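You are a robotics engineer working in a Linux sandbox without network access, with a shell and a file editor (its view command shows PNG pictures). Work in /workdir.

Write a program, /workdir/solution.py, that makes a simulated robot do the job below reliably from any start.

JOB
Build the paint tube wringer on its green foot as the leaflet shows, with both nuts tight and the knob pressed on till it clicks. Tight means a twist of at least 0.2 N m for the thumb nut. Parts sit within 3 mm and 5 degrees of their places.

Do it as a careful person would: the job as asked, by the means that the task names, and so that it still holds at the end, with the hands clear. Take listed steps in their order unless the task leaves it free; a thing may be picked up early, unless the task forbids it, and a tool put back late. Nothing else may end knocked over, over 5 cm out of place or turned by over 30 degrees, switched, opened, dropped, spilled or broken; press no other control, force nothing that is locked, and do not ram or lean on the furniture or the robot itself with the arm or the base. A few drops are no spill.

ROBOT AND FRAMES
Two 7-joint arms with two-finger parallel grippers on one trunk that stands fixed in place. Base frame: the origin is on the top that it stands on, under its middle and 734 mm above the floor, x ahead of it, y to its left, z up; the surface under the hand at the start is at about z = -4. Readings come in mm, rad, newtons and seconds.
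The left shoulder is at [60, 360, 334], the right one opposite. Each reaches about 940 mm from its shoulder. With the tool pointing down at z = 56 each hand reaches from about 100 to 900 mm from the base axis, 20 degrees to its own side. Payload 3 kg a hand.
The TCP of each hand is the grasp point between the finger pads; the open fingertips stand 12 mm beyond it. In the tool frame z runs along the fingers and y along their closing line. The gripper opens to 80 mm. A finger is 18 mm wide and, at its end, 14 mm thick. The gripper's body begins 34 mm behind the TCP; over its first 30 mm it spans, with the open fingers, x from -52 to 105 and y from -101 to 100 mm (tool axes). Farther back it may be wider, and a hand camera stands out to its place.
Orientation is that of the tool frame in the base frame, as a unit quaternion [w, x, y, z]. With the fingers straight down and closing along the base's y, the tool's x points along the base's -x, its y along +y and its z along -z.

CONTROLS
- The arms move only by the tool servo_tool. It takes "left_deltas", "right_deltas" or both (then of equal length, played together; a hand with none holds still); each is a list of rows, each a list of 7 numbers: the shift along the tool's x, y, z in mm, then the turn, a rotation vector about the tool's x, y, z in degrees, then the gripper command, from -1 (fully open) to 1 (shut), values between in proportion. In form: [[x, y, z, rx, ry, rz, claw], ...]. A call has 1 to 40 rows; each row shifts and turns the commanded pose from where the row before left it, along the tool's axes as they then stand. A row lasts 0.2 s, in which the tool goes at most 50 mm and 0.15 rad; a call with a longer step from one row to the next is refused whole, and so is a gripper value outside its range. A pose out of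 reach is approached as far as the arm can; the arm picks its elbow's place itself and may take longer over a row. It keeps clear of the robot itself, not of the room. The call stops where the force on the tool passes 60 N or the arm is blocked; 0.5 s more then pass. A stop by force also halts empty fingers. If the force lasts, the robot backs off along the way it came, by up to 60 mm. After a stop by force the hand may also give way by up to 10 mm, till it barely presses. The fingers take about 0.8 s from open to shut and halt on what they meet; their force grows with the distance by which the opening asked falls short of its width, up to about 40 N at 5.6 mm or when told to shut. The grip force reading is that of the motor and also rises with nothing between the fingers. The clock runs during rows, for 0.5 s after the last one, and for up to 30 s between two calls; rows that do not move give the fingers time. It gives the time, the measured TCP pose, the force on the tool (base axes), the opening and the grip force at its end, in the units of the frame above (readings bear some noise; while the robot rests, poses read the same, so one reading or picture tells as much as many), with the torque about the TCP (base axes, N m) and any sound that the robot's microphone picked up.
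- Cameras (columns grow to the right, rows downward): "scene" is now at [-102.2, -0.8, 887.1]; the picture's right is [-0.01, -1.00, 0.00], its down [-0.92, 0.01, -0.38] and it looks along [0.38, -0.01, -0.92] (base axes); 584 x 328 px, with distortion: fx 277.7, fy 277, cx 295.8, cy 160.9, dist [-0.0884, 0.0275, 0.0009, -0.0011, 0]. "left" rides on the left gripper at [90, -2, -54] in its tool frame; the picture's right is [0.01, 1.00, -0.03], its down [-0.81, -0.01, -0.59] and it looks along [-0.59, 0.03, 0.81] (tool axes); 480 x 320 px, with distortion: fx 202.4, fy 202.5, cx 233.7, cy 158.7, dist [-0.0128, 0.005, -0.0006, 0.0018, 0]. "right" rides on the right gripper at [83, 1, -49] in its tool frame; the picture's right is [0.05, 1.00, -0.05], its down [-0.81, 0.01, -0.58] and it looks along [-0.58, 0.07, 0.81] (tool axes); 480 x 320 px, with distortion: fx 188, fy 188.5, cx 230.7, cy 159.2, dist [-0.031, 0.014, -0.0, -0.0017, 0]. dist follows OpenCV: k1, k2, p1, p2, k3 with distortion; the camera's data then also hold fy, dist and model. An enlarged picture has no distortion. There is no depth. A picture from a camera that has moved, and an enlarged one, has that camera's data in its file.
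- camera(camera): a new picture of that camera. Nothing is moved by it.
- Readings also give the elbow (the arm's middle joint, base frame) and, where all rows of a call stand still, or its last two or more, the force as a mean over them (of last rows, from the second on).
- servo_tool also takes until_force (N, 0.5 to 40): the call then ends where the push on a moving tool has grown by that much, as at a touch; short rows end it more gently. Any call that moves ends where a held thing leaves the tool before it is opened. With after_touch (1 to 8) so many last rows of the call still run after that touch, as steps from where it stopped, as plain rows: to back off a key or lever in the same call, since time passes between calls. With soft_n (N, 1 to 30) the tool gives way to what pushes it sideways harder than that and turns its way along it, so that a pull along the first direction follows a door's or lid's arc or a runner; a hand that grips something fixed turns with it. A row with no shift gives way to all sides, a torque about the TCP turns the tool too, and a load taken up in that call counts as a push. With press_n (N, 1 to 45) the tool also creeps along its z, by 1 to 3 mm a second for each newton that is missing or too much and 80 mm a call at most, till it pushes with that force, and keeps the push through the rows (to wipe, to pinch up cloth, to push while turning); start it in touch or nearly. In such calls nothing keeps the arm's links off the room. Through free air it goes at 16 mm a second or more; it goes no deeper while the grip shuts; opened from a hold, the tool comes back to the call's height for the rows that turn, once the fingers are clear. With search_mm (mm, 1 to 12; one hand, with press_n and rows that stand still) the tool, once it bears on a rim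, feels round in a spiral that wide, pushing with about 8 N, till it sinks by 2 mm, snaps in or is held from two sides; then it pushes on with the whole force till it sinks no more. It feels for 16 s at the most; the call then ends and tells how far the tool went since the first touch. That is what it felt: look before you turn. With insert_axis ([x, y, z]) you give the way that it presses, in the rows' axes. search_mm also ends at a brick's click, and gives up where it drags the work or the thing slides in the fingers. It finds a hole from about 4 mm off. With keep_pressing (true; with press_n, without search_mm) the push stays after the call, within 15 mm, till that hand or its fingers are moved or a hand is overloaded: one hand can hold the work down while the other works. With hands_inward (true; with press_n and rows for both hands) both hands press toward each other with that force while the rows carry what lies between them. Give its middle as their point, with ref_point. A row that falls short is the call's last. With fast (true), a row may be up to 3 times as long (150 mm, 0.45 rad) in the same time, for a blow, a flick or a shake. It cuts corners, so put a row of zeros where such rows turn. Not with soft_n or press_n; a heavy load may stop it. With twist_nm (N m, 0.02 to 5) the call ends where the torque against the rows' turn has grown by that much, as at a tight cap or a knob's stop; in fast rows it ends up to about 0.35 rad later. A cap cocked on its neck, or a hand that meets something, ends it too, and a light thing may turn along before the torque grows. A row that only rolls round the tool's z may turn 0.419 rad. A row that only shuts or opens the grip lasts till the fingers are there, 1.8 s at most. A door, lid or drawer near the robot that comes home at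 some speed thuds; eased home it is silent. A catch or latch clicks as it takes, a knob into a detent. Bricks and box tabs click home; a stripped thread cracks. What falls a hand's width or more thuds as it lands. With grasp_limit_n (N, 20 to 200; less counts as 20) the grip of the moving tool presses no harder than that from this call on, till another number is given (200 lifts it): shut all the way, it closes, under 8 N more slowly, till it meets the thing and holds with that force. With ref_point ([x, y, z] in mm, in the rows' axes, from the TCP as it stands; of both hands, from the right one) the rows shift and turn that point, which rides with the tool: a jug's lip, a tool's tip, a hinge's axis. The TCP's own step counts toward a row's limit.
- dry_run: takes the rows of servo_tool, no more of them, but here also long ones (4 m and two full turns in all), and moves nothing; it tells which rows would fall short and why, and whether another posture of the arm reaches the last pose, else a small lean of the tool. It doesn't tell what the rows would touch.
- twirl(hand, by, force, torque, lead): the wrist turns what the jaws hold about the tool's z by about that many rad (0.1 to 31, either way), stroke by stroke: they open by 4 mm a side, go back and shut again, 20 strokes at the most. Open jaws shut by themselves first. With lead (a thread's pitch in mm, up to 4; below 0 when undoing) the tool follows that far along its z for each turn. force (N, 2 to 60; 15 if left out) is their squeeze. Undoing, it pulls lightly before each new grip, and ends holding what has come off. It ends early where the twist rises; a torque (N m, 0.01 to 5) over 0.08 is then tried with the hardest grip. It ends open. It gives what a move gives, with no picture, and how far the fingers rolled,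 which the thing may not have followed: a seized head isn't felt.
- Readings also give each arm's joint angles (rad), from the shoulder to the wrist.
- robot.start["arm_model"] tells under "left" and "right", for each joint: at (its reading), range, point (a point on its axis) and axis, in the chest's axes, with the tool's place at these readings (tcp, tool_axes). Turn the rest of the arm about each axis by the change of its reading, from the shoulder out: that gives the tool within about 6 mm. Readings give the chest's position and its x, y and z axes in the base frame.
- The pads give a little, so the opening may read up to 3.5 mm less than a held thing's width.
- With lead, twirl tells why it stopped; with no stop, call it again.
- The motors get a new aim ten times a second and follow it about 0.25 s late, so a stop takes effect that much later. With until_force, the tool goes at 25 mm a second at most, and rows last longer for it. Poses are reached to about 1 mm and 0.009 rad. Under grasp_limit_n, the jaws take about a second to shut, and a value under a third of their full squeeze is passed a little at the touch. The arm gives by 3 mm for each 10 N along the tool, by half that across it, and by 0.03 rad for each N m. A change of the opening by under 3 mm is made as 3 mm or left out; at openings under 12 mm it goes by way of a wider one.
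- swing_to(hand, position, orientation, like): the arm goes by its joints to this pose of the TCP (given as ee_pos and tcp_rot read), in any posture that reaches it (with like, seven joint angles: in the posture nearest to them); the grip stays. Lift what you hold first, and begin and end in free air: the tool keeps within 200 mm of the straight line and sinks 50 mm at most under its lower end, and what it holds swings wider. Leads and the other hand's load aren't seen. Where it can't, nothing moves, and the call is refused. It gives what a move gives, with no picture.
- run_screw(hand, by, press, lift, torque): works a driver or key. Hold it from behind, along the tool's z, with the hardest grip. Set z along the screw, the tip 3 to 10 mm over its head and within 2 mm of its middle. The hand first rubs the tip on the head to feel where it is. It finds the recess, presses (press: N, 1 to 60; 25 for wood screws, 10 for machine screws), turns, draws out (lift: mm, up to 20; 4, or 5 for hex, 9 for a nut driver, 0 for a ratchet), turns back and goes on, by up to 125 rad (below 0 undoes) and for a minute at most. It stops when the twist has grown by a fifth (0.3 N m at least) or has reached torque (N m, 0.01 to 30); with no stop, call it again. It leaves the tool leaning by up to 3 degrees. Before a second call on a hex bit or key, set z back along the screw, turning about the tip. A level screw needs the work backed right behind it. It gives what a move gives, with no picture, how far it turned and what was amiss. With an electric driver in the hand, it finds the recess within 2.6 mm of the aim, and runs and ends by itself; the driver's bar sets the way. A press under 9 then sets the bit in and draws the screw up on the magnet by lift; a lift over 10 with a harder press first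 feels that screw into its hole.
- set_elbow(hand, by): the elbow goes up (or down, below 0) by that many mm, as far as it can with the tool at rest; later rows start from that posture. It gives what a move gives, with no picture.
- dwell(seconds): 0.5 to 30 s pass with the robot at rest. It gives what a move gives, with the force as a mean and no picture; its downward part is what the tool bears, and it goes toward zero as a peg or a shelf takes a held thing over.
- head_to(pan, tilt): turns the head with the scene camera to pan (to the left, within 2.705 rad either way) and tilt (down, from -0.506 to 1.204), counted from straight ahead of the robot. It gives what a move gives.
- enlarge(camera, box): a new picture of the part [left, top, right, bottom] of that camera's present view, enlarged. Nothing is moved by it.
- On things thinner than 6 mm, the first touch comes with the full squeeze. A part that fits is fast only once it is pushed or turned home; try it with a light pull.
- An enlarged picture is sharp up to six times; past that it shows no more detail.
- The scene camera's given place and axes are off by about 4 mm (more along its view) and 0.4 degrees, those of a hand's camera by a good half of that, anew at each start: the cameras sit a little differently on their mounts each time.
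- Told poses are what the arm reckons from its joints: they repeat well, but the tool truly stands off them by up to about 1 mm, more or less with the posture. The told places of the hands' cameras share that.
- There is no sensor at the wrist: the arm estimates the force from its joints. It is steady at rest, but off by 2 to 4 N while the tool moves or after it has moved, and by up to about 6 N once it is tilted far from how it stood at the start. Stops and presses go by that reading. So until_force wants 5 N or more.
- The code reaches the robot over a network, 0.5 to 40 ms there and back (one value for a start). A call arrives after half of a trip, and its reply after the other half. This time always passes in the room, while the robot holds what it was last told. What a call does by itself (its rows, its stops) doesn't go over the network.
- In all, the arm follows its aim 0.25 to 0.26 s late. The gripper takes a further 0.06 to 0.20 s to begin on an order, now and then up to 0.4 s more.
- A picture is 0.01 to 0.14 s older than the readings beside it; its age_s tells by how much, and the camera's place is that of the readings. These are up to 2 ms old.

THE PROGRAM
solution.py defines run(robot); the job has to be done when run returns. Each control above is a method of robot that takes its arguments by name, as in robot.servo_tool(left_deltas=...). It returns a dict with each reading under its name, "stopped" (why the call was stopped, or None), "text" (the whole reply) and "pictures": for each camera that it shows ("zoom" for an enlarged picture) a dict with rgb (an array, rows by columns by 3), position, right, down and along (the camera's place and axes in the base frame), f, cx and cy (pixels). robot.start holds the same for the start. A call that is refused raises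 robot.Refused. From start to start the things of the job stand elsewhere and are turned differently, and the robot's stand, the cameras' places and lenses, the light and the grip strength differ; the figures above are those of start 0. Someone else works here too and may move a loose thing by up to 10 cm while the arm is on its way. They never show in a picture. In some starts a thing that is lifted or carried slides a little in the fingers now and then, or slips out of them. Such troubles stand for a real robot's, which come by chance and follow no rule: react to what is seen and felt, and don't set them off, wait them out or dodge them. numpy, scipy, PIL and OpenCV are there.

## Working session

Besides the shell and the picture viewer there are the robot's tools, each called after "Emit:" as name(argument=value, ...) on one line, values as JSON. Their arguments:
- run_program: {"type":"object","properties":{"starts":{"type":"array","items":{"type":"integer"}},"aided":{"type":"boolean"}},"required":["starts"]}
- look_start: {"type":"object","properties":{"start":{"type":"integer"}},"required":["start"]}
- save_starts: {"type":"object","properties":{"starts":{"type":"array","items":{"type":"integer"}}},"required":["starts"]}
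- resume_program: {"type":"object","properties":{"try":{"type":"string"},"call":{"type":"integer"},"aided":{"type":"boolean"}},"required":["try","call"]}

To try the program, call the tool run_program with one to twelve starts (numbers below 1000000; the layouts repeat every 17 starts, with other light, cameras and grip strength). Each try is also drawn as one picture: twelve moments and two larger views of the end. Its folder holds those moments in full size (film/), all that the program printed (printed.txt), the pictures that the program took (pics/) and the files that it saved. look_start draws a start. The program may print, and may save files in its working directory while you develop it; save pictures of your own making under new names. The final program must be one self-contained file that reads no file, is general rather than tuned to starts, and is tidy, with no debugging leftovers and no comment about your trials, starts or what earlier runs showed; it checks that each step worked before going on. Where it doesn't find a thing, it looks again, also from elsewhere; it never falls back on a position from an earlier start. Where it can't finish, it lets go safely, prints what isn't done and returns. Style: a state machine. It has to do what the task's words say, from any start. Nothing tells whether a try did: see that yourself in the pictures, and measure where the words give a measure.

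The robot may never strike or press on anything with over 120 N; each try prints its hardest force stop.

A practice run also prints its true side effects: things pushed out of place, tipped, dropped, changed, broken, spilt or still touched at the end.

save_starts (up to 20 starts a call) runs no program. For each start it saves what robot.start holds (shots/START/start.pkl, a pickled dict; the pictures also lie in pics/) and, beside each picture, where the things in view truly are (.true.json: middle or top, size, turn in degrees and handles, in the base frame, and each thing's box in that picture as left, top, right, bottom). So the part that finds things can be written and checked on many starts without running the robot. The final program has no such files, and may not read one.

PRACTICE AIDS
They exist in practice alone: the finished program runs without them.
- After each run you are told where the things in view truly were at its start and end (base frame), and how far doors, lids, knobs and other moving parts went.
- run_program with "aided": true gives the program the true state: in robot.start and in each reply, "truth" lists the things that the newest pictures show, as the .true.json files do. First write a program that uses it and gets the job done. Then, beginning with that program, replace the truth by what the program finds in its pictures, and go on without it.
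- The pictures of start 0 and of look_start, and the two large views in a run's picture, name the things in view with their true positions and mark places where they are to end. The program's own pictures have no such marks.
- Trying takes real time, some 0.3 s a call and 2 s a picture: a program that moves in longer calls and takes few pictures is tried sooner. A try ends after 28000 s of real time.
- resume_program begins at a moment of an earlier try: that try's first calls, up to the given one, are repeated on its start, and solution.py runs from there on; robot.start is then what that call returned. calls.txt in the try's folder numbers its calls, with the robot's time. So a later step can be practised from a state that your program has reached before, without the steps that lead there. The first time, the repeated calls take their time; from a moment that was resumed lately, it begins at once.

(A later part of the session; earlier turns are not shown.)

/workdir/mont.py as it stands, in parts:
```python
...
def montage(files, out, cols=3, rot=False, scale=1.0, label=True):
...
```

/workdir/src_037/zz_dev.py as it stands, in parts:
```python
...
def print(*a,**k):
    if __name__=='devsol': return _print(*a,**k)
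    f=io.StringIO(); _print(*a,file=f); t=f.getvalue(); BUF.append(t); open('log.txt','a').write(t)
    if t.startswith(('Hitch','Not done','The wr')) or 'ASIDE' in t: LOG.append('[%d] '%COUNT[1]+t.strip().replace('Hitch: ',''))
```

```bash
cd /workdir; cat src/h_sight.py
```

```text
# ---------------------------------------------------------------------------------------- finding things

LEAST_SUPPORT = 0.48    # for a thing where it is expected
FAIR_SUPPORT = 0.6      # for a new thing
GOOD_SUPPORT = 0.75     # past this, no other pose is tried
PARTS_WITHIN = 570.0    # of the foot


def disc(pixels):
    return cv2.getStructuringElement(cv2.MORPH_ELLIPSE, (int(pixels) | 1,) * 2)


class Overview:
    """A wide view of the table, split up by colour. What is known is left out, but for the foot."""

    def __init__(self, room, view):
        self.room, self.view = room, view
        self.density = view.pixels_per_mm(view.on_level(view.size / 2, room.table))
        image = cv2.GaussianBlur(view.rgb.astype(np.float32), (0, 0), 1.0)
        image += 0.03 * image.mean()
        grey = image.mean(2)
        low, high = np.percentile(grey, (50, 85))
        image /= np.median(image[(grey >= low) & (grey <= high)], axis=0)
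        red, blue, light = np.log(image[..., 0] / image[..., 1]), np.log(image[..., 2] / image[..., 1]), image.max(2)
        ground = ndimage.grey_closing(cv2.medianBlur(light[::4, ::4].copy(), 5), max(int(42 * self.density), 3))
        light /= np.maximum(cv2.resize(ground, light.shape[::-1]), 0.6)
        self.masks = {"brass": (blue < -0.42) & (red > -0.1) & (red < 0.5),
                      "red": (red > 0.42) & (blue > -0.4),
                      "blue": (red < -0.2) & (blue > 0.28),
                      "green": (red < -0.2) & (np.abs(blue) < 0.22),
                      "black": (light < 0.52) & (np.abs(red) < 0.15) & (blue - red > -0.1),
                      "any": (np.log(light) / 0.42) ** 2 + (red / 0.17) ** 2 + (blue / 0.3) ** 2 > 1}
        self.grid = np.stack(np.meshgrid(*(np.arange(1, size, 3) for size in view.size)), -1)
        self.floor = view.on_level(self.grid.reshape(-1, 2), room.table)
        self.unknown = np.ones(len(self.floor), bool)
        self.leave_out(room.blockers(view.eye, room.foot))

    def leave_out(self, solids):
        self.unknown &= in_sight(self.view.eye, self.floor, self.view.behind(solids).blockers, 4.0)

    def keep_within(self, place, radius):
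        self.unknown &= np.linalg.norm(self.floor[:, :2] - place[:2], axis=1) < radius

    def unknown_mask(self):
        return cv2.resize(np.uint8(self.unknown).reshape(self.grid.shape[:2]), self.view.size.tolist())

    def patches(self, colour, thinnest, smallest, largest):
        """The pixels of each patch of that colour with an area (mm²) in that range, the largest first."""
        mask = cv2.morphologyEx(self.masks[colour] & self.unknown_mask(), cv2.MORPH_CLOSE, disc(4 * self.density + 1))
        mask = cv2.morphologyEx(mask, cv2.MORPH_OPEN, disc(thinnest * self.density))
        count, labels = cv2.connectedComponents(mask)
        found = []
        for pixels in (np.argwhere(labels == label)[:, ::-1] for label in range(1, count)):
            area = len(pixels) / self.view.pixels_per_mm(self.view.on_level(pixels.mean(0), self.room.table)) ** 2
            if smallest < area < largest:
                found.append(pixels)
        return sorted(found, key=len, reverse=True)

    def leads(self, kind):
        """Places where such a part may lie. Bare steel has no colour of its own, so its edges have to tell."""
        view, part = self.view, Thing(kind, np.eye(4), self.room.scale)
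        level = self.room.table + kind.levels[0] + 12
        if kind.colour in self.masks:
            patches = self.patches(kind.colour, 4, 0.12 * part.radius ** 2 + 50, 4.5 * part.radius ** 2 + 2500)
            return [view.on_level(pixels.mean(0), level) for pixels in patches]
        step = max(1, round(1.5 * self.density))
        charts = view.nearness(step) * self.unknown_mask()[::step, ::step]
        charts -= 0.5 * charts.mean(0)
        middle = view.on_level(view.size / 2, level)
        scores = np.zeros(charts.shape[1:], np.float32)
        for pose in resting_poses(part, kind.ups[0], view, middle, level - 12):
            points, tangents = part.shape.outline(apply(inverse(pose), view.eye))
            pixels, ahead = (view.project(apply(pose, points + k * tangents)) - view.project(middle) for k in (0, 1))
            directions = np.round(np.arctan2(*(ahead - pixels).T[::-1]) * 8 / math.pi + 4).astype(int) % 8
            total = sum(np.roll(charts[direction], (-row, -column), (0, 1))
                        for direction, (column, row) in zip(directions, np.round(pixels / step).astype(int)))
            scores = np.maximum(scores, total / len(points))
        scores *= self.unknown_mask()[::step, ::step]
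        peaks = np.argwhere((scores == ndimage.maximum_filter(scores, 21)) & (scores > 0.2))
        peaks = sorted(peaks, key=lambda peak: -scores[tuple(peak)])[:3]
        return [view.on_level(step * peak[::-1], level) for peak in peaks]

    def has_its_colour(self, thing):
        """Whether the thing's colour shows where it is taken to be. If its edges fit well, a little will do."""
        if thing.kind.colour not in self.masks:
            return True
        points = 0.7 * thing.skin(thing.pose, 5) + 0.3 * thing.place
        columns, rows = np.clip(self.view.project(points), 0, self.view.size - 1).astype(int).T
        unknown = self.unknown_mask()[rows, columns]
        share = self.masks[thing.kind.colour][rows, columns] @ unknown.astype(float) / max(unknown.sum(), 1)
        return share > (0.15 if thing.support > GOOD_SUPPORT else 0.4)

    def clutter(self):
        """Low boxes round the larger patches that differ from the table."""
        for pixels in self.patches("any", 12, 900, 60000):
            (x, y), size, degrees = cv2.minAreaRect(np.float32(self.view.on_level(pixels, self.room.table + 7)[:, :2]))
            yield Solid(shift(x, y, self.room.table) @ turn(degrees * DEG * Z), (size[0] / 2, size[1] / 2, 8))


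def resting_poses(thing, up, view, place, level):
    """The thing with that side up on that level, turned every way, where the view shows the place."""
    kind = thing.kind
    tipped = turn(np.cross(up, Z) * math.pi / 2 if up[2] == 0 else X * math.pi * (up[2] < 0))
    base = shift(*view.on_level(view.project(place), level - thing.bottom(tipped)))
    repeats = sum(np.allclose(symmetry[:3, :3] @ up, up) for symmetry in kind.symmetries)
    angles = np.linspace(0, 2 * math.pi / repeats, math.ceil(1.6 * thing.radius / repeats), endpoint=False)
    return [base @ turn(angle * Z) @ tipped for angle in angles]


def match(thing, view, seed_groups, reach, doubt):
    """The best sighting of the thing, starting from the best seeds of each group."""
    seeds = [seed for group in seed_groups for seed in slide(thing.shape, group, view, reach, count=4)]
    return best_fit(thing.shape, seeds, [view], doubt, unseen=0.3)


def recognise(thing, view, place, reach, levels):
    """The best sighting of the thing near the place, on whichever face, or else leaning on something."""
    found = []
    for up in thing.kind.ups:
        groups = [resting_poses(thing, up, view, place, level) for level in levels]
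        score, pose = match(thing, view, groups, reach, doubts((4, 4, 3), (1, 1, 4)))
        found.append((score - 0.04 * bool(found), pose))
    if 0.3 < best_of(found)[0] < GOOD_SUPPORT:
        tilts = DEG * np.array(list(itertools.product(range(-21, 22, 7), range(-21, 22, 7), (-7, 0, 7))))
        groups = [[nudged(pose, 4 * Z, tilt) for tilt in tilts] for _, pose in found]
        score, pose = match(thing, view, groups, 8, doubts(4, 5))
        found.append((score - 0.1, pose))
    return best_of(found)


def relocate(room, thing, look):
    """Measures a loose thing near where it was seen; gives the view, or None if it isn't there."""
    view = look(thing.corners(), 16)
    view = view.behind(room.blockers(view.eye, thing))
    seeds = [[nudged(thing.pose, rise * Z, angle * DEG * Z) for angle in range(-12, 13, 3)] for rise in (-5, 0, 5)]
    score, pose = match(thing, view, seeds, 14, doubts(5, (2, 2, 4)))
    if score < GOOD_SUPPORT:
        other_score, other_pose = recognise(thing, view, thing.place, 20, room.levels(thing.kind, thing.place))
        score, pose = best_of([(score, pose), (other_score - 0.06, other_pose)])
    note('part', Thing(thing.kind, pose, thing.scale), [view], score, thing.pose)  # DEV
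    if score < LEAST_SUPPORT:
        return None
    thing.pose, thing.support = thing.turned_like(pose, thing.pose), score
    return view


def locate_held(thing, tool, view):
    """The best sighting of a held thing, which may have slid or turned between the pads."""
    doubt = doubts((1.5, 0.5, 1.5), (1, 4, 1), axes=tool)
    best = best_of(best_fit(thing.shape, [thing.pose], [view], doubt, reach, unseen=0.2) for reach in (1.0, 3.0))
    pads = tool @ shift(z=PAD_MIDDLE)
    for step in (2.0, 5.0):
        if best[0] < GOOD_SUPPORT:
            angles = [angle for angle in step * np.arange(-9, 10) / thing.radius if abs(angle) < 0.2 * step]
            seeds = [pads @ shift(step * x, 0, step * z) @ turn(angle * Y) @ inverse(pads) @ thing.pose
                     for x in range(-3, 4) for z in range(-3, 4) for angle in angles]
            seeds = slide(thing.shape, seeds, view, step / 2, normal=view.pose[:3, 2], count=10)
            score, pose = best_fit(thing.shape, seeds, [view], doubt, reach=2.0, unseen=0.2)
            best = best_of([best, (score - 0.04 - 0.02 * step, pose)])
    return best


def scan(room, look, overview):
    """Adds the parts that the overview shows to the room. `look` takes the enlarged views."""
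    kinds = list(dict.fromkeys(seat.kind for seat in room.open_seats()))
    for colour in ("blue", "red", "brass", "black", "green", "steel"):
        alike = [kind for kind in kinds if kind.colour == colour]
        if colour == FOOT.colour:
            overview.leave_out(room.foot.solids())
        if not alike or (colour == "steel" and alike[0] not in room.missing()):
            continue
        for place in overview.leads(alike[0]):
            guesses = [Thing(kind, shift(*place), room.scale) for kind in alike]
            radius = max(guess.radius for guess in guesses)
            view = look(place, 1.3 * radius + 10)
            view = view.behind(room.blockers(view.eye), place, 2 * radius)
            for guess in guesses:
                levels = room.levels(guess.kind, place)[:1 if view.eye[2] > 500 else None]
                guess.support, guess.pose = recognise(guess, view, place, 6 + 0.4 * radius, levels)
            best = max(guesses, key=lambda guess: guess.support)
            note('scan_'+colour, best, [view], [guess.support for guess in guesses] + [overview.has_its_colour(best)])  # DEV
            if (best.support > FAIR_SUPPORT and overview.has_its_colour(best)
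                    and all(gaps(best.place, thing.solids()) > 3 for thing in room.things)):
                room.things.append(best)
                overview.leave_out(best.solids())
    for kind in kinds:
        for thing in sorted(room.loose(kind), key=lambda thing: -thing.support)[room.needs(kind):]:
            if thing.support < GOOD_SUPPORT:
                room.things.remove(thing)


def find_foot(room, look, overview):
    """The foot, if the overview shows it."""
    for pixels in overview.patches("green", 6, 2500, 40000)[:4]:
        place = overview.view.on_level(pixels.mean(0), room.table + 12)
        view = look(place + 40 * Z, 125)
        view = view.behind(room.blockers(view.eye))
        found = []
        for scale in (0.92, 0.96, 1.0, 1.04, 1.08):
            foot = Thing(FOOT, shift(*place), scale)
            seeds = resting_poses(foot, Z, view, place, room.table)
            for seed in slide(foot.shape, [seed for seed in seeds if seed[0, 0] > 0], view, 55, count=2, grain=1.2):
                pose, growth = fit(foot.shape, seed, [view], doubts((5, 5, 0), (0, 0, 3), 0.03), 5.0)
                found.append((support(foot.shape.scaled(growth), pose, [view]), pose, scale * growth))
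        score, pose, scale = best_of(found)
        note('foot', Thing(FOOT, pose, scale), [view], [score, scale])  # DEV
        if score > LEAST_SUPPORT:
            return Thing(FOOT, pose, scale)
    return None


def find_backdrop(room, look):
    """The leaflet behind the foot, the wall at its back, and bounds that keep the arms out of the rest of the room."""
    guess = shift(room.foot.place[0] + 190, room.foot.place[1], room.table)
    view = look(apply(guess, [(-110, -350, 0), (-110, 350, 0), (260, 0, 290)]))
    view = view.behind(room.blockers(view.eye))
    seeds = [guess @ turn(angle * DEG * Z) @ turn(-60 * DEG * Y) for angle in range(-18, 19, 3)]
    found = []
    for shape in (LEAFLET.scaled(scale) for scale in np.arange(0.88, 1.13, 0.04)):
        for seed in slide(shape, seeds, view, 160, count=2, grain=3.0):
            pose, growth = fit(shape, seed, [view], doubts((15, 15, 3), (0.5, 0.5, 3), 0.03), 12.0)
            found.append((support(shape.scaled(growth), pose, [view], 3.0), shape.scaled(growth), pose))
    score, shape, pose = best_of(found)
    print('   leaflet', round(score, 2), ps(pose), shape.solids[0].half)  # DEV
    sheet, = shape.at(pose) if score > LEAST_SUPPORT else LEAFLET.at(seeds[len(seeds) // 2])
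    wall = frame(room.foot.pose[:3, :3], apply(sheet.pose, sheet.half * (1, 0, -1)) * (1, 1, 0))
    solids = [Solid(sheet.pose, sheet.half, berth=5), box((0, -1500, 0), (300, 1500, 1400)).moved(wall)]
    for side in (-1, 1):
        bound = max(side * room.foot.place[1], 130) + PARTS_WITHIN + 120
        solids += [box((-200, side * (PARTS_WITHIN + 120), 0), (0, side * 1500, 290)).moved(wall),
                   box((-900, side * bound, 0), (1000, side * (bound + 500), 1400))]
    return solids
```

```bash
cd /workdir; cat src/i_plan.py
```

```text
# ---------------------------------------------------------------------------------------- planning

JAW_PLAY = 10.0     # by this the open jaws are wider than the part
PAD_MIDDLE = 2.85   # beyond the TCP
HOVER = 22.0        # a part is lined up this far from the posts or the shaft
TWIRL_HEIGHT = 11.0  # of the TCP over a seated nut's middle: the pads reach the nut all the way down its thread
NUT_OPENING = 38.0
LEANS = np.array([0, -15, 15, -21, -26, -31, 30, 38, 44, 49, 54]) * DEG
GRAZING_LEAN = -18 * DEG    # past this, the hand's camera hardly sees the top of what it holds
GRIPPER_BALLS = np.vstack([balls((0, -75, -68), (0, 75, -68), 42, 4), [(92, 0, -65, 30)]])
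JOINT_LEVERS = np.array([450, 450, 300, 400, 200, 220, 100])


@dataclass
class Reach:
    """A way to a pose of the tool: by the joints to `start`, in `posture`, and straight on from there."""
    pose: np.ndarray
    start: np.ndarray
    posture: np.ndarray
    cost: float

    @property
    def way_out(self):
        return self.start[:3, 3] - self.pose[:3, 3]


@dataclass
class Grasp:
    """A way to take a thing: its pose in the tool frame before and after the jaws shut, and their openings."""
    before: np.ndarray
    after: np.ndarray
    opening: float
    width: float
    cost: float


@dataclass
class Plan:
    """How a hand comes to a thing, takes it and brings it on."""
    hand: Hand
    thing: Thing
    grasp: Grasp
    reach: Reach
    onward: Reach
    cost: float


def lean_of(tool):
    return math.acos(np.clip(-tool[2, 2], -1, 1))


def grasps(thing, table):
    """The ways to take the thing as it lies. A thin one may be taken askew, for the jaws turn it straight."""
    kind, axes, half = thing.kind, thing.pose[:3, :3].T, thing.half
    upright = 2 if kind.is_round else int(np.abs(axes[:, 2]).argmax())
    up = axes[upright] * np.sign(axes[upright, 2])
    if not kind.is_round:
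        closings = [(float(half[k] < 20), axes[k], half[k]) for k in range(3) if k != upright and half[k] < 33]
    elif up[2] > 0.7:
        closings = [(0.0, math.cos(a) * axes[0] + math.sin(a) * axes[1], half[0]) for a in np.arange(6) * 30 * DEG]
    else:
        level = unit(np.cross(axes[2], Z))
        upright, up = 0, np.cross(level, axes[2])
        closings = [(4 * abs(a), math.cos(a) * level + math.sin(a) * up, half[0]) for a in (0, -15 * DEG, 15 * DEG)]
    middle = apply(thing.pose, (0, 0, kind.grip_z * thing.scale))
    top = half[upright] - (middle - thing.place) @ up
    room_below = thing.bottom(thing.pose) - table
    floor = top - 2 * half[upright] + 1.8 - (kind.overhang if room_below > 14 else min(room_below, 0))
    for (cost, closing, across), sign, lean in itertools.product(closings, (1, -1), LEANS):
        ahead = unit(np.cross(up, sign * closing))
        tip = 8.8 * (math.cos(lean) + 0.8 * abs(math.sin(lean))) + (across + 19) * abs(closing @ up)
        square = frame(np.transpose([ahead, sign * closing, np.cross(ahead, sign * closing)]),
                       middle + up * max(0.0, top - kind.grip_depth * thing.scale, floor + tip))
        leeway = min(0.45 * (half @ np.abs(axes @ ahead) if not kind.is_round else half[2 - upright]), 9)
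        lean_cost = 2.5 * abs(lean) + 1.5 * (lean < GRAZING_LEAN)
        skews = np.array([0, 20, -20, 40, -40]) * DEG if across < 8 else [0]
        for aside, skew in itertools.product((0, leeway, -leeway), skews):
            before, after = (inverse(square @ shift(x=aside) @ turn(angle * Z) @ turn(lean * Y) @ shift(z=-PAD_MIDDLE))
                             @ thing.pose for angle in (skew, 0))
            yield Grasp(before, after, (2 * across + 18 * abs(math.sin(skew)) + JAW_PLAY) / math.cos(skew), 2 * across,
                        cost + lean_cost + 3 * abs(aside) / half.max() + 6 * abs(skew))


class Planner:
    """Finds postures and paths for one hand and the thing that it deals with, while the other hand is parked."""

    def __init__(self, room, hand, thing=None, least_gap=0.3):
        self.room, self.hand, self.arm, self.thing, self.least_gap = room, hand, hand.arm, thing, least_gap
        self.solids = room.solids(thing) + room.other(hand).solids(room.other(hand).parked, 26)

    def tool_gap(self, poses, opening):
        """The gripper's least gap at these poses. Its fingers may come close to the table, its body may not."""
        fingers, body = self.hand.skin(round(opening), 6)
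        points = np.array([apply(pose, np.vstack([fingers, body])) for pose in poses])
        heights = points[..., 2] - self.room.table
        over_table = -1.0 if heights.min() < -1 else 0.4 * heights[:, len(fingers):].min()
        return over_table if over_table < 0 else min(over_table, gaps(points, self.solids, far=25).min())

    def arm_gaps(self, postures):
        """For each posture, the least gap of the arm to the scene and of the wrist and gripper to their own arm."""
        links = self.arm.balls(postures)
        outer, inner = links[:, 7:], links[:, :10]
        body = np.concatenate([links[:, 15:], moved_balls(self.arm.tool(postures), GRIPPER_BALLS)], 1)
        apart = np.linalg.norm(body[:, :, None, :3] - inner[:, None, :, :3], axis=3)
        return np.minimum.reduce([gaps(outer[..., :3], self.solids, outer[..., 3]),
                                  (outer[..., 2] - outer[..., 3]).min(1) - self.room.table - 10,
                                  (apart - body[:, :, None, 3] - inner[:, None, :, 3]).min((1, 2)),
                                  *(200 * np.abs(postures - barred).max(1) - 40 for barred in self.hand.barred)])

    def posture(self, pose, like=None, pull=0.02):
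        """The best free posture for the pose and its cost, or None and infinity."""
        postures = self.arm.postures(pose)
        if not len(postures):
            return None, math.inf
        like = self.hand.posture if like is None else like
        across = max(0.0, -self.hand.side * pose[1, 3] / 250)
        costs = self.arm.strain(postures) + pull * ((postures - like) ** 2).sum(1) + across ** 2
        best = np.argsort(costs)[:24]
        room = self.arm_gaps(postures[best])
        costs = np.where(room > 8, costs[best] + (40 - room) / 20, math.inf)
        return (postures[best[costs.argmin()]], costs.min()) if costs.min() < math.inf else (None, math.inf)

    def reach(self, pose, way, least, opening):
        """How to come to the pose straight from at least that far along `way`, or None."""
        gap = self.tool_gap([pose], opening)
        posture, cost = self.posture(pose) if gap >= self.least_gap else (None, math.inf)
        if posture is None:
            return None
        length = next((least + more for more in range(0, 121, 15)
                       if self.tool_gap([nudged(pose, (least + more) * way)], opening) > 20 - more / 8), None)
        if length is None:
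            return None
        gap = min(gap, self.tool_gap([nudged(pose, step * way) for step in np.arange(8, length, 10)], opening))
        start = nudged(pose, length * way)
        first, _ = self.posture(start, posture, 3.0)
        if gap < self.least_gap or first is None or np.abs(first - posture).max() > 0.9:
            return None
        return Reach(pose, start, first, cost + max(0, 10 - gap) ** 2 / 20)

    def picking(self, grasp):
        """How to come to that grasp and lift the thing, or None."""
        thing = self.thing
        pose = thing.pose @ inverse(grasp.before)
        lift, length = (Z, 65) if thing.way is None else (thing.way, STUD_TOP + HOVER)
        for way in (-pose[:3, 2], lift) if lean_of(pose) > 8 * DEG and thing.way is None else (lift,):
            reach = self.reach(pose, way, length, grasp.opening)
            if not reach:
                continue
            steps = np.vstack([0 * lift, np.linspace(5 * lift, reach.way_out, 14)])
            lifted = gaps(thing.skin(thing.pose, 5) + steps[:, None], self.solids)
            if lifted.min() > min(lifted[0] - 0.7, self.least_gap):
                beside = [solid for solid in self.room.clutter if solid.gap(thing.place * (1, 1, 0)) > 0]
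                gap = gaps(apply(pose, np.vstack(self.hand.skin(round(grasp.opening), 6))), beside, far=6)
                reach.cost += (6 - max(gap, 0)) / 3
                return reach
        return None

    def mounting(self, grip, width, seat):
        """The best way to bring the thing, held with that grip, to the seat, or None."""
        way, scale, best = self.room.way(seat), self.room.scale, None
        poses = [self.room.goal(seat) @ symmetry @ inverse(grip) for symmetry in seat.kind.symmetries]
        for pose in sorted(poses, key=lean_of):
            if lean_of(pose) > 100 * DEG or (best and best.cost < 2.5 * lean_of(pose)):
                break
            for short in np.arange(0, seat.may_slide * scale + 1, 3):
                end = nudged(pose, short * way)
                if short + 3 > seat.may_slide * scale or self.tool_gap([end], width + JAW_PLAY) > 3:
                    reach = self.reach(end, way, seat.travel * scale + HOVER - short, width + JAW_PLAY)
                    if reach:
                        reach.cost += 2.5 * lean_of(pose) + short / 40
                        best = reach if not best or reach.cost < best.cost else best
                        break
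        return best

    def twirling(self, seat):
        """The best way to stand upright over a nut with room to roll to and fro, or None."""
        place = self.room.goal(seat)[:3, 3] + TWIRL_HEIGHT * Z
        poses = [shift(*place) @ turn(yaw * DEG * Z) @ turn(math.pi * X) for yaw in range(0, 360, 20)]
        found = [reach for reach in (self.reach(pose, Z, 40, NUT_OPENING) for pose in poses) if reach]
        for reach in found:
            rolled = [reach.pose @ turn(angle * DEG * Z) for angle in (-50, -25, 25, 50)]
            reach.cost += max(0.0, 15 - self.tool_gap(rolled, NUT_OPENING)) / 2
        return min(found, key=lambda reach: reach.cost, default=None)

    def setting_down(self, grip, width, spots):
        """The best way to put the thing on one of the spots, as near to its usual side up as can be, or None."""
        thing = self.thing
        for rank, up in enumerate(thing.kind.ups):
            rising = min(((grip @ symmetry)[:3, :3] @ up for symmetry in thing.kind.symmetries), key=lambda v: v[2])
            lean, hinge = math.acos(np.clip(-rising[2], -1, 1)), unit(np.cross(Z, rising))
            lies_flat = thing.half @ np.abs(up) == thing.half.min()
            for tilt in np.array([0, 14, 35][:2 + lies_flat]) * DEG:
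                leaning = turn(math.pi * X) @ turn(max(lean - tilt, 0) * hinge)
                leaning = nudged(leaning, (self.room.table - thing.bottom(leaning @ grip)) * Z)
                poses = [nudged(leaning, (x, y, 0), yaw * DEG * Z)
                         for x, y in spots for yaw in range(0, 360, 45) if lean - tilt < 60 * DEG]
                found = [reach for reach in (self.reach(pose, Z, 65, width + JAW_PLAY) for pose in poses) if reach]
                if found:
                    least = min(reach.cost for reach in found)
                    best = next(reach for reach in found if reach.cost < least + 1)
                    best.cost += 8 * rank + 3 * tilt
                    return best
        return None

    def slide_out(self):
        """The step by which the thing can be slid farthest into the open, or None."""
        room, thing = self.room, self.thing
        skin = thing.skin(thing.pose, 5)
        solids = self.solids + [solid for solid in room.clutter if gaps(skin, [solid]) > 0]
        steps = [length * np.array([math.cos(a), math.sin(a), 0])
                 for length in (30, 60, 100) for a in np.arange(24) * 15 * DEG]
        steps.sort(key=lambda step: 0.1 * np.linalg.norm(step) - gaps(thing.place + step, room.tall(), far=120))
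        least = min(gaps(skin, solids) - 1, 1)
        return next((step for step in steps
                     if gaps(skin + np.linspace(0 * step, step, 12)[:, None], solids).min() > least), None)

    def dragging(self, step):
        """The best way to put the shut fingers on the thing so that they can slide it by that step, or None."""
        thing, found = self.thing, []
        skin, fingers = thing.skin(thing.pose, 3), self.hand.skin(0, 6)[0]
        lengthwise = thing.pose[:3, thing.half.argmax()] * (thing.half.max() - 10)
        for along, lean, yaw in itertools.product((0, -0.7, 0.7), (0, 25, -25, 45), range(0, 360, 30)):
            spot = thing.place + along * lengthwise
            spot[2] = skin[np.linalg.norm((skin - spot)[:, :2], axis=1) < 10, 2].max()
            turned = turn(yaw * DEG * Z) @ turn(math.pi * X) @ turn(lean * DEG * Y)
            tips = apply(turned, fingers)
            pose = nudged(turned, spot - tips[tips[:, 2] < tips[:, 2].min() + 0.1].mean(0))
            reach, *later = (self.reach(nudged(pose, share * step), -pose[:3, 2], 50, 0) for share in (0, 0.5, 1))
            if reach and all(other and np.abs(other.posture - reach.posture).max() < 1 for other in later):
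                reach.cost += 2.5 * abs(lean) * DEG + 3 * abs(along)
                found.append(reach)
        return min(found, key=lambda reach: reach.cost, default=None)

    def lookouts(self, target, away, slants=(36, 20)):
        """Reaches that point the camera at the target from that far and that many degrees off the vertical."""
        found, fixed = [], self.room.stand + self.room.backdrop
        margin = 0.6 * max(gaps(target, fixed, far=33), 0)
        for slant, yaw in itertools.product(slants, range(0, 360, 30)):
            camera = shift(*target) @ turn(yaw * DEG * Z) @ turn((slant - 180) * DEG * X) @ shift(z=-away)
            pose = camera @ inverse(self.hand.mount)
            posture, cost = self.posture(pose, pull=0.1)
            if (posture is not None and self.tool_gap([pose], self.hand.width) > 20
                    and in_sight(camera[:3, 3], target[None], fixed, margin)[0]):
                found.append(Reach(pose, pose, posture, cost + slants.index(slant)))
        return sorted(found, key=lambda reach: reach.cost)

    def route(self, goal, grip=None):
        """Postures to swing through to reach the goal posture, or None. `grip` is the held thing's pose."""
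        skin = np.vstack([*self.hand.skin(round(self.hand.width), 14),
                          *([] if grip is None else [self.thing.skin(grip, 8)])])

        def clearances(postures):
            tools = self.arm.tool(postures)
            points = np.einsum("nij,kj->nki", tools[:, :3, :3], skin) + tools[:, None, :3, 3]
            return np.minimum.reduce([gaps(points, self.solids), points[..., 2].min(1) - self.room.table - 30,
                                      self.arm_gaps(postures) + 10]), tools[:, :3, 3]

        ends = np.array([self.hand.posture, goal])
        end_gaps, end_places = clearances(ends)

        def is_free(a, b):
            postures = np.linspace(a, b, 3 + math.ceil(np.abs(b - a) @ JOINT_LEVERS / 25))
            for some in (postures[2::5], postures):
                found, places = clearances(some)
                gone = np.linalg.norm(places[:, None] - end_places, axis=2)
                if (found < np.minimum((end_gaps - 6 + 0.08 * gone).min(1), 24)).any():
                    return False
            return True

        nodes, checked = list(ends), {}
        for batch in self.waypoints(ends):
            nodes += itertools.islice((node for node in batch if clearances(node[None])[0] > min(*end_gaps, 24)), 16)
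            while True:
                lengths = np.linalg.norm(np.array(nodes)[:, None] - nodes, axis=2) + 0.3
                for pair in (pair for pair, free in checked.items() if not free):
                    lengths[pair] = lengths[pair[::-1]] = 0
                total, before = dijkstra(lengths, indices=1, return_predecessors=True)
                if np.isinf(total[0]):
                    break
                path = [0]
                while path[-1] != 1:
                    path.append(before[path[-1]])
                for pair in zip(path, path[1:]):
                    if pair not in checked:
                        checked[pair] = is_free(nodes[pair[0]], nodes[pair[1]])
                    if not checked[pair]:
                        break
                else:
                    return [stop for a, b in zip(path, path[1:]) for stop in self.stages(nodes[a], nodes[b])]
        return None

    def waypoints(self, ends):
        """Batches of postures ever higher over the way between two postures, then beside its ends, then anywhere."""
        def moved(postures, steps):
            found = [self.posture(nudged(pose, step), like, 1.0)[0]
                     for like, pose, step in zip(postures, self.arm.tool(postures), steps)]
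            return [posture for posture in found if posture is not None]

        yield []
        between = np.linspace(*ends, 5)
        heights = self.arm.tool(between)[:, 2, 3] - self.room.table
        for height in (110, 180, 260, 360, 480):
            yield moved(between, np.outer(height - heights, Z))
        for far in (50, 120):
            steps = [far * np.array([math.cos(a), math.sin(a), 0.5]) for a in np.arange(8) * 45 * DEG]
            yield [posture for step in steps for posture in moved(ends, [step, step])]
        yield [np.array([swivel, *PARKED[1:]]) for swivel in (-0.7, 0.0, 0.7)]
        chance, (low, high) = np.random.default_rng(len(self.hand.barred)), self.arm.limits.T
        for spread in (0.2, 0.3, 0.4, 0.6, 0.8):
            mixed = ends[0] + chance.choice([0, 0.5, 1], (300, 1)) * (ends[1] - ends[0])
            yield np.clip(chance.normal(mixed, spread), low + 0.1, high - 0.1)

    def stages(self, a, b):
        """Splits a swing so that the tool goes nearly straight in each stage."""
        first, middle, last = self.arm.tool(np.linspace(a, b, 3))[:, :3, 3]
        bulge = middle - (first + last) / 2
        if np.linalg.norm(bulge) < 80 and bulge[2] > -30 and np.abs(b - a).max() < 2.5:
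            return [b]
        return self.stages(a, (a + b) / 2) + self.stages((a + b) / 2, b)


def free_spots(room, thing, eye):
    """Places near the foot where the table is seen to be bare, the best for the thing first."""
    grid = room.grid(330, 30)
    grid = grid[in_sight(eye, grid, room.blockers(eye), 10)]
    tall = gaps(grid[:, None] + 10 * Z, room.tall(), far=110)
    any_gap = gaps(grid[:, None] + 10 * Z, room.solids() + room.clutter, far=thing.radius + 45) - thing.radius
    costs = np.linalg.norm(grid - thing.place, axis=1) / 12 - tall - 2 * any_gap
    spots = []
    for k in np.argsort(costs):
        if any_gap[k] > 15 and all(np.linalg.norm(grid[k, :2] - spot) > 100 for spot in spots):
            spots.append(grid[k, :2])
    return spots


def best_plan(room, things, onward, least_gap, enough=0.0):
    """The best way to pick one of the things so that `onward(planner, grip, width)` finds a way on, or None."""
    options = []
    for thing, hand in itertools.product(things, room.hands):
        planner = Planner(room, hand, thing, least_gap)
        for grasp in grasps(thing, room.table):
            pose = thing.pose @ inverse(grasp.before)
            failures = sum(1 + 4 * (angle_between(pose, failed) < 25 * DEG)
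                           for by, failed in thing.failed_grasps if by is hand)
            options.append((grasp.cost + hand.burden + failures, grasp, planner))
    best, ways_on = None, {}
    for cost, grasp, planner in sorted(options, key=lambda option: option[0]):
        if best and best.cost < max(enough, cost + min(way.cost for way in ways_on.values() if way) + 0.5):
            break
        turned = grasp.after[:3, 2] if planner.thing.kind.is_round else grasp.after[:3, :3].ravel()
        key = (planner.hand, *np.round(10 * turned), *grasp.after[:3, 3].round())
        reach = planner.picking(grasp) if ways_on.get(key, True) else None
        if reach and key not in ways_on:
            ways_on[key] = onward(planner, grasp.after, grasp.width)
        if reach and ways_on[key]:
            total = cost + reach.cost + ways_on[key].cost
            if not best or total < best.cost:
                best = Plan(planner.hand, planner.thing, grasp, reach, ways_on[key], total)
    return best
```

```bash
cd /workdir; grep -n twirl runs/038_start103/calls.txt | head -30 | tr '\n' ';'; echo; sed -n 455,520p runs/038_start103/calls.txt | tr '\n' ';'; cat mont.py; cat notes.py; cat dev.py; grep -n "STOP.*\(60\|force on the tool pass\|N\b\)" runs/039_start107/log.txt | grep -v "changed by as much" | head
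```

```text
412:412 555.4 s twirl;415:415 627.3 s twirl;517:517 819.8 s twirl;520:520 882.5 s twirl;563:563 958.9 s twirl;566:566 973.5 s twirl;615:615 1052.0 s twirl;618:618 1066.8 s twirl;661:661 1132.2 s twirl;664:664 1179.5 s twirl;707:707 1244.8 s twirl;710:710 1259.2 s twirl;754:754 1322.9 s twirl;757:757 1383.8 s twirl;800:800 1449.7 s twirl;803:803 1463.6 s twirl;846:846 1563.8 s twirl;849:849 1604.8 s twirl;892:892 1670.9 s twirl;895:895 1708.1 s twirl;938:938 1807.7 s twirl;941:941 1849.8 s twirl;984:984 1950.1 s twirl;987:987 1992.2 s twirl;1030:1030 2058.3 s twirl;1033:1033 2072.8 s twirl;1076:1076 2136.1 s twirl;1079:1079 2150.4 s twirl;1123:1123 2214.4 s twirl;1126:1126 2228.9 s twirl;
455 673.6 s servo_tool;456 674.3 s servo_tool;457 675.8 s servo_tool;458 675.9 s enlarge;459 677.9 s swing_to;460 677.9 s enlarge;461 679.8 s servo_tool;462 681.7 s servo_tool;463 683.5 s servo_tool;464 685.0 s servo_tool;465 685.0 s enlarge;466 693.4 s swing_to;467 694.5 s servo_tool;468 694.6 s enlarge;469 695.0 s enlarge;470 695.1 s enlarge;471 696.5 s servo_tool;472 696.5 s enlarge;473 698.1 s servo_tool;474 699.4 s servo_tool;475 700.1 s servo_tool;476 701.7 s servo_tool;477 701.7 s enlarge;478 703.9 s swing_to;479 703.9 s enlarge;480 705.7 s servo_tool;481 708.0 s servo_tool;482 709.3 s servo_tool;483 710.8 s servo_tool;484 710.9 s enlarge;485 715.6 s swing_to;486 717.8 s swing_to;487 721.1 s swing_to;488 722.7 s swing_to;489 724.5 s swing_to;490 726.3 s swing_to;491 727.4 s servo_tool;492 727.4 s enlarge;493 727.9 s enlarge;494 729.1 s servo_tool;495 729.2 s enlarge;496 730.8 s servo_tool;497 732.3 s servo_tool;498 733.0 s servo_tool;499 734.5 s servo_tool;500 734.5 s enlarge;501 737.0 s swing_to;502 738.4 s swing_to;503 739.5 s dwell;504 739.5 s enlarge;505 740.7 s enlarge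;506 740.8 s enlarge;507 741.9 s servo_tool;508 745.1 s servo_tool;509 745.1 s enlarge;510 747.6 s servo_tool;511 748.7 s servo_tool;512 751.0 s swing_to;513 752.1 s servo_tool;514 752.2 s enlarge;515 752.2 s enlarge;516 754.4 s servo_tool;517 819.8 s twirl;518 821.3 s servo_tool;519 822.1 s servo_tool;520 882.5 s twirl;import sys, cv2, numpy as np
def montage(files, out, cols=3, rot=False, scale=1.0, label=True):
    ims=[]
    for f in files:
        im=cv2.imread(f) if isinstance(f,str) else f
        if rot: im=im[::-1,::-1].copy()
        if scale!=1: im=cv2.resize(im,None,fx=scale,fy=scale,interpolation=cv2.INTER_CUBIC if scale>1 else cv2.INTER_AREA)
        if label and isinstance(f,str): cv2.putText(im,'/'.join(f.split('/')[-3:]).replace('/pics',''),(2,12),cv2.FONT_HERSHEY_SIMPLEX,0.4,(0,255,255),1)
        ims.append(im)
    h=max(i.shape[0] for i in ims); w=max(i.shape[1] for i in ims)
    rows=(len(ims)+cols-1)//cols
    M=np.zeros((rows*h,cols*w,3),np.uint8)
    for k,i in enumerate(ims):
        M[(k//cols)*h:(k//cols)*h+i.shape[0],(k%cols)*w:(k%cols)*w+i.shape[1]]=i
    cv2.imwrite(out,M)
if __name__=="__main__":
    import argparse
    a=argparse.ArgumentParser(); a.add_argument('out'); a.add_argument('files',nargs='+'); a.add_argument('-c',type=int,default=3); a.add_argument('-r',action='store_true'); a.add_argument('-s',type=float,default=1)
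    a=a.parse_args(); montage(a.files,a.out,a.c,a.r,a.s)
from dev import *
import dev, pickle, glob
def load_note(p):
    d=pickle.load(open(p,'rb')); vs=[]
    for v in d['views']:
        w=View(dict(rgb=cv2.imdecode(v['png'],1),f=v['f'],cx=v['cx'],cy=v['cy']),v['pose'])
        w.blockers=[Ball(*P[:3,3],h[0]) if b else Solid(P,h,r) for b,P,h,r in v['blockers']]; vs.append(w)
    d['views']=vs; d['thing']=Thing(eval(d['kind']),d['pose'],d['scale']); return d
def draw(view,shape=None,pose=None,k=2):
    im=np.uint8(np.clip(view.rgb[...,::-1]*max(1,110/view.rgb.mean()),0,255)); im=cv2.resize(im,None,fx=k,fy=k,interpolation=cv2.INTER_CUBIC)
    if shape is not None:
        _,px,n=view.trace(shape,pose)
        if len(px):
            near=max(0.9,0.25*view.pixels_per_mm(pose[:3,3])); o,s=view.edges_across(px,n,math.ceil(near)); g=np.minimum(2*(s*(abs(o)<near)).max(1),1)
            for u,gg in zip(px,g): cv2.circle(im,tuple(np.round(((u+.5)*k-.5)*8).astype(int).tolist()),int(5*k),(0,255,0) if gg>.5 else (0,0,255),-1,cv2.LINE_AA,3)
    return im
def sheet(ims,cols,out='/tmp/s.png'):
    h=max(i.shape[0] for i in ims); w=max(i.shape[1] for i in ims); S=np.zeros((h*math.ceil(len(ims)/cols),w*cols,3),np.uint8)
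    for k,i in enumerate(ims): S[k//cols*h:k//cols*h+i.shape[0],k%cols*w:k%cols*w+i.shape[1]]=i
    cv2.imwrite(out,S)
# offline access to the dev build (restore saved jobs)
import types,build
G={'__name__':'devsol'}
import sys
m=types.ModuleType('devsol'); sys.modules['devsol']=m
exec(compile(build.source(True),'solution.py','exec'),m.__dict__)
globals().update({k:v for k,v in m.__dict__.items() if not k.startswith('__')})
348:   STOP servo_tool stopped in row 10 (left hand): the force on the tool passed its limit at 86 N (the readings are from after the stop); the commanded pose is now the measured one
```

```bash
cd /workdir; sed -n 520,563p runs/038_start103/calls.txt | awk '{printf "%s:%s ",$1,$4}'; echo; cd runs/038_start103/pics; ls | grep png | awk -F_ '$1+0>520 && $1+0<563' | tr '\n' ' '; python3 /workdir/mont.py /tmp/s.png $(ls | grep png | awk -F_ '$1+0>520 && $1+0<558' | awk 'NR%3==0') -c 3
```

```text
520:twirl 521:servo_tool 522:servo_tool 523:enlarge 524:enlarge 525:enlarge 526:swing_to 527:swing_to 528:swing_to 529:swing_to 530:swing_to 531:swing_to 532:servo_tool 533:enlarge 534:enlarge 535:enlarge 536:swing_to 537:swing_to 538:servo_tool 539:enlarge 540:enlarge 541:enlarge 542:swing_to 543:swing_to 544:swing_to 545:swing_to 546:servo_tool 547:enlarge 548:enlarge 549:enlarge 550:swing_to 551:swing_to 552:swing_to 553:servo_tool 554:enlarge 555:enlarge 556:enlarge 557:dwell 558:swing_to 559:servo_tool 560:enlarge 561:enlarge 562:servo_tool 563:twirl 
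523_zoom.png 526_zoom.png 531_zoom.png 539_zoom.png 540_zoom.png 542_zoom.png 547_zoom.png 551_zoom.png 552_zoom.png 553_zoom.png 557_zoom.png 562_zoom.png 
```

View /tmp/s.png

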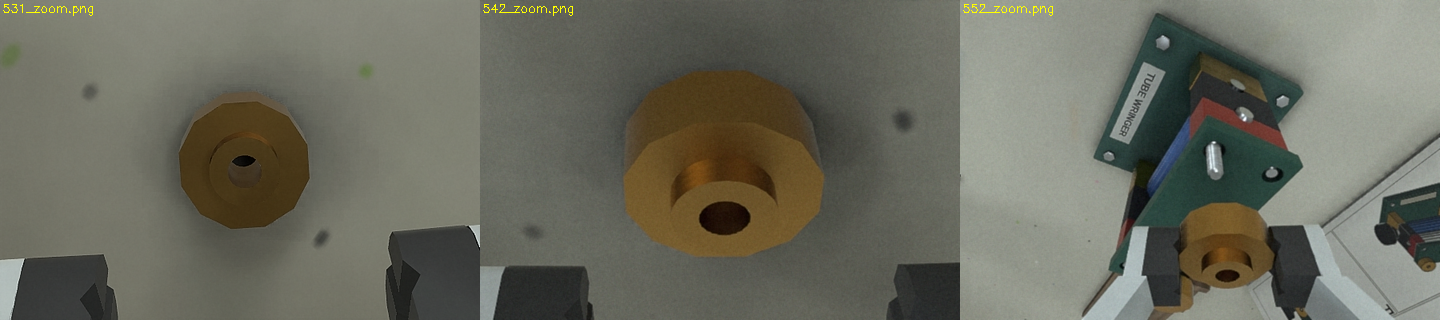

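```bash
cd /workdir; sed -n 416,455p runs/038_start103/calls.txt | awk '{printf "%s:%s ",$1,$4}'; echo; cd runs/038_start103/pics; python3 - <<'E'
import glob
c=[l.split()[0] for l in open('../calls.txt') if 'enlarge' in l]
p=sorted(glob.glob('*_zoom.png'),key=lambda s:int(s.split('_')[0]))
print(len(c),len(p)); m=dict(zip(c,p))
sel=[k for k in c if 425<=int(k)<=535]; print([(k,m[k]) for k in sel])
import sys; sys.path.insert(0,'/workdir'); import mont
mont.montage([m[k] for k in ['458','460','465','468','470','472','477','479','484','492','493','495','500','504','509','525']],'/tmp/s.png',4,scale=.7)
E
```

```text
416:servo_tool 417:servo_tool 418:enlarge 419:enlarge 420:enlarge 421:swing_to 422:swing_to 423:swing_to 424:swing_to 425:servo_tool 426:enlarge 427:enlarge 428:servo_tool 429:enlarge 430:servo_tool 431:servo_tool 432:servo_tool 433:servo_tool 434:servo_tool 435:dwell 436:servo_tool 437:swing_to 438:enlarge 439:enlarge 440:enlarge 441:enlarge 442:swing_to 443:servo_tool 444:enlarge 445:enlarge 446:enlarge 447:swing_to 448:servo_tool 449:enlarge 450:enlarge 451:enlarge 452:servo_tool 453:enlarge 454:servo_tool 455:servo_tool 
607 607
[('426', '471_zoom.png'), ('427', '472_zoom.png'), ('429', '474_zoom.png'), ('438', '483_zoom.png'), ('439', '484_zoom.png'), ('440', '485_zoom.png'), ('441', '486_zoom.png'), ('444', '489_zoom.png'), ('445', '490_zoom.png'), ('446', '491_zoom.png'), ('449', '495_zoom.png'), ('450', '496_zoom.png'), ('451', '497_zoom.png'), ('453', '499_zoom.png'), ('458', '504_zoom.png'), ('460', '506_zoom.png'), ('465', '511_zoom.png'), ('468', '514_zoom.png'), ('469', '515_zoom.png'), ('470', '516_zoom.png'), ('472', '518_zoom.png'), ('477', '523_zoom.png'), ('479', '526_zoom.png'), ('484', '531_zoom.png'), ('492', '539_zoom.png'), ('493', '540_zoom.png'),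 ('495', '542_zoom.png'), ('500', '547_zoom.png'), ('504', '551_zoom.png'), ('505', '552_zoom.png'), ('506', '553_zoom.png'), ('509', '557_zoom.png'), ('514', '562_zoom.png'), ('515', '563_zoom.png'), ('523', '573_zoom.png'), ('524', '574_zoom.png'), ('525', '575_zoom.png'), ('533', '583_zoom.png'), ('534', '584_zoom.png'), ('535', '585_zoom.png')]
```

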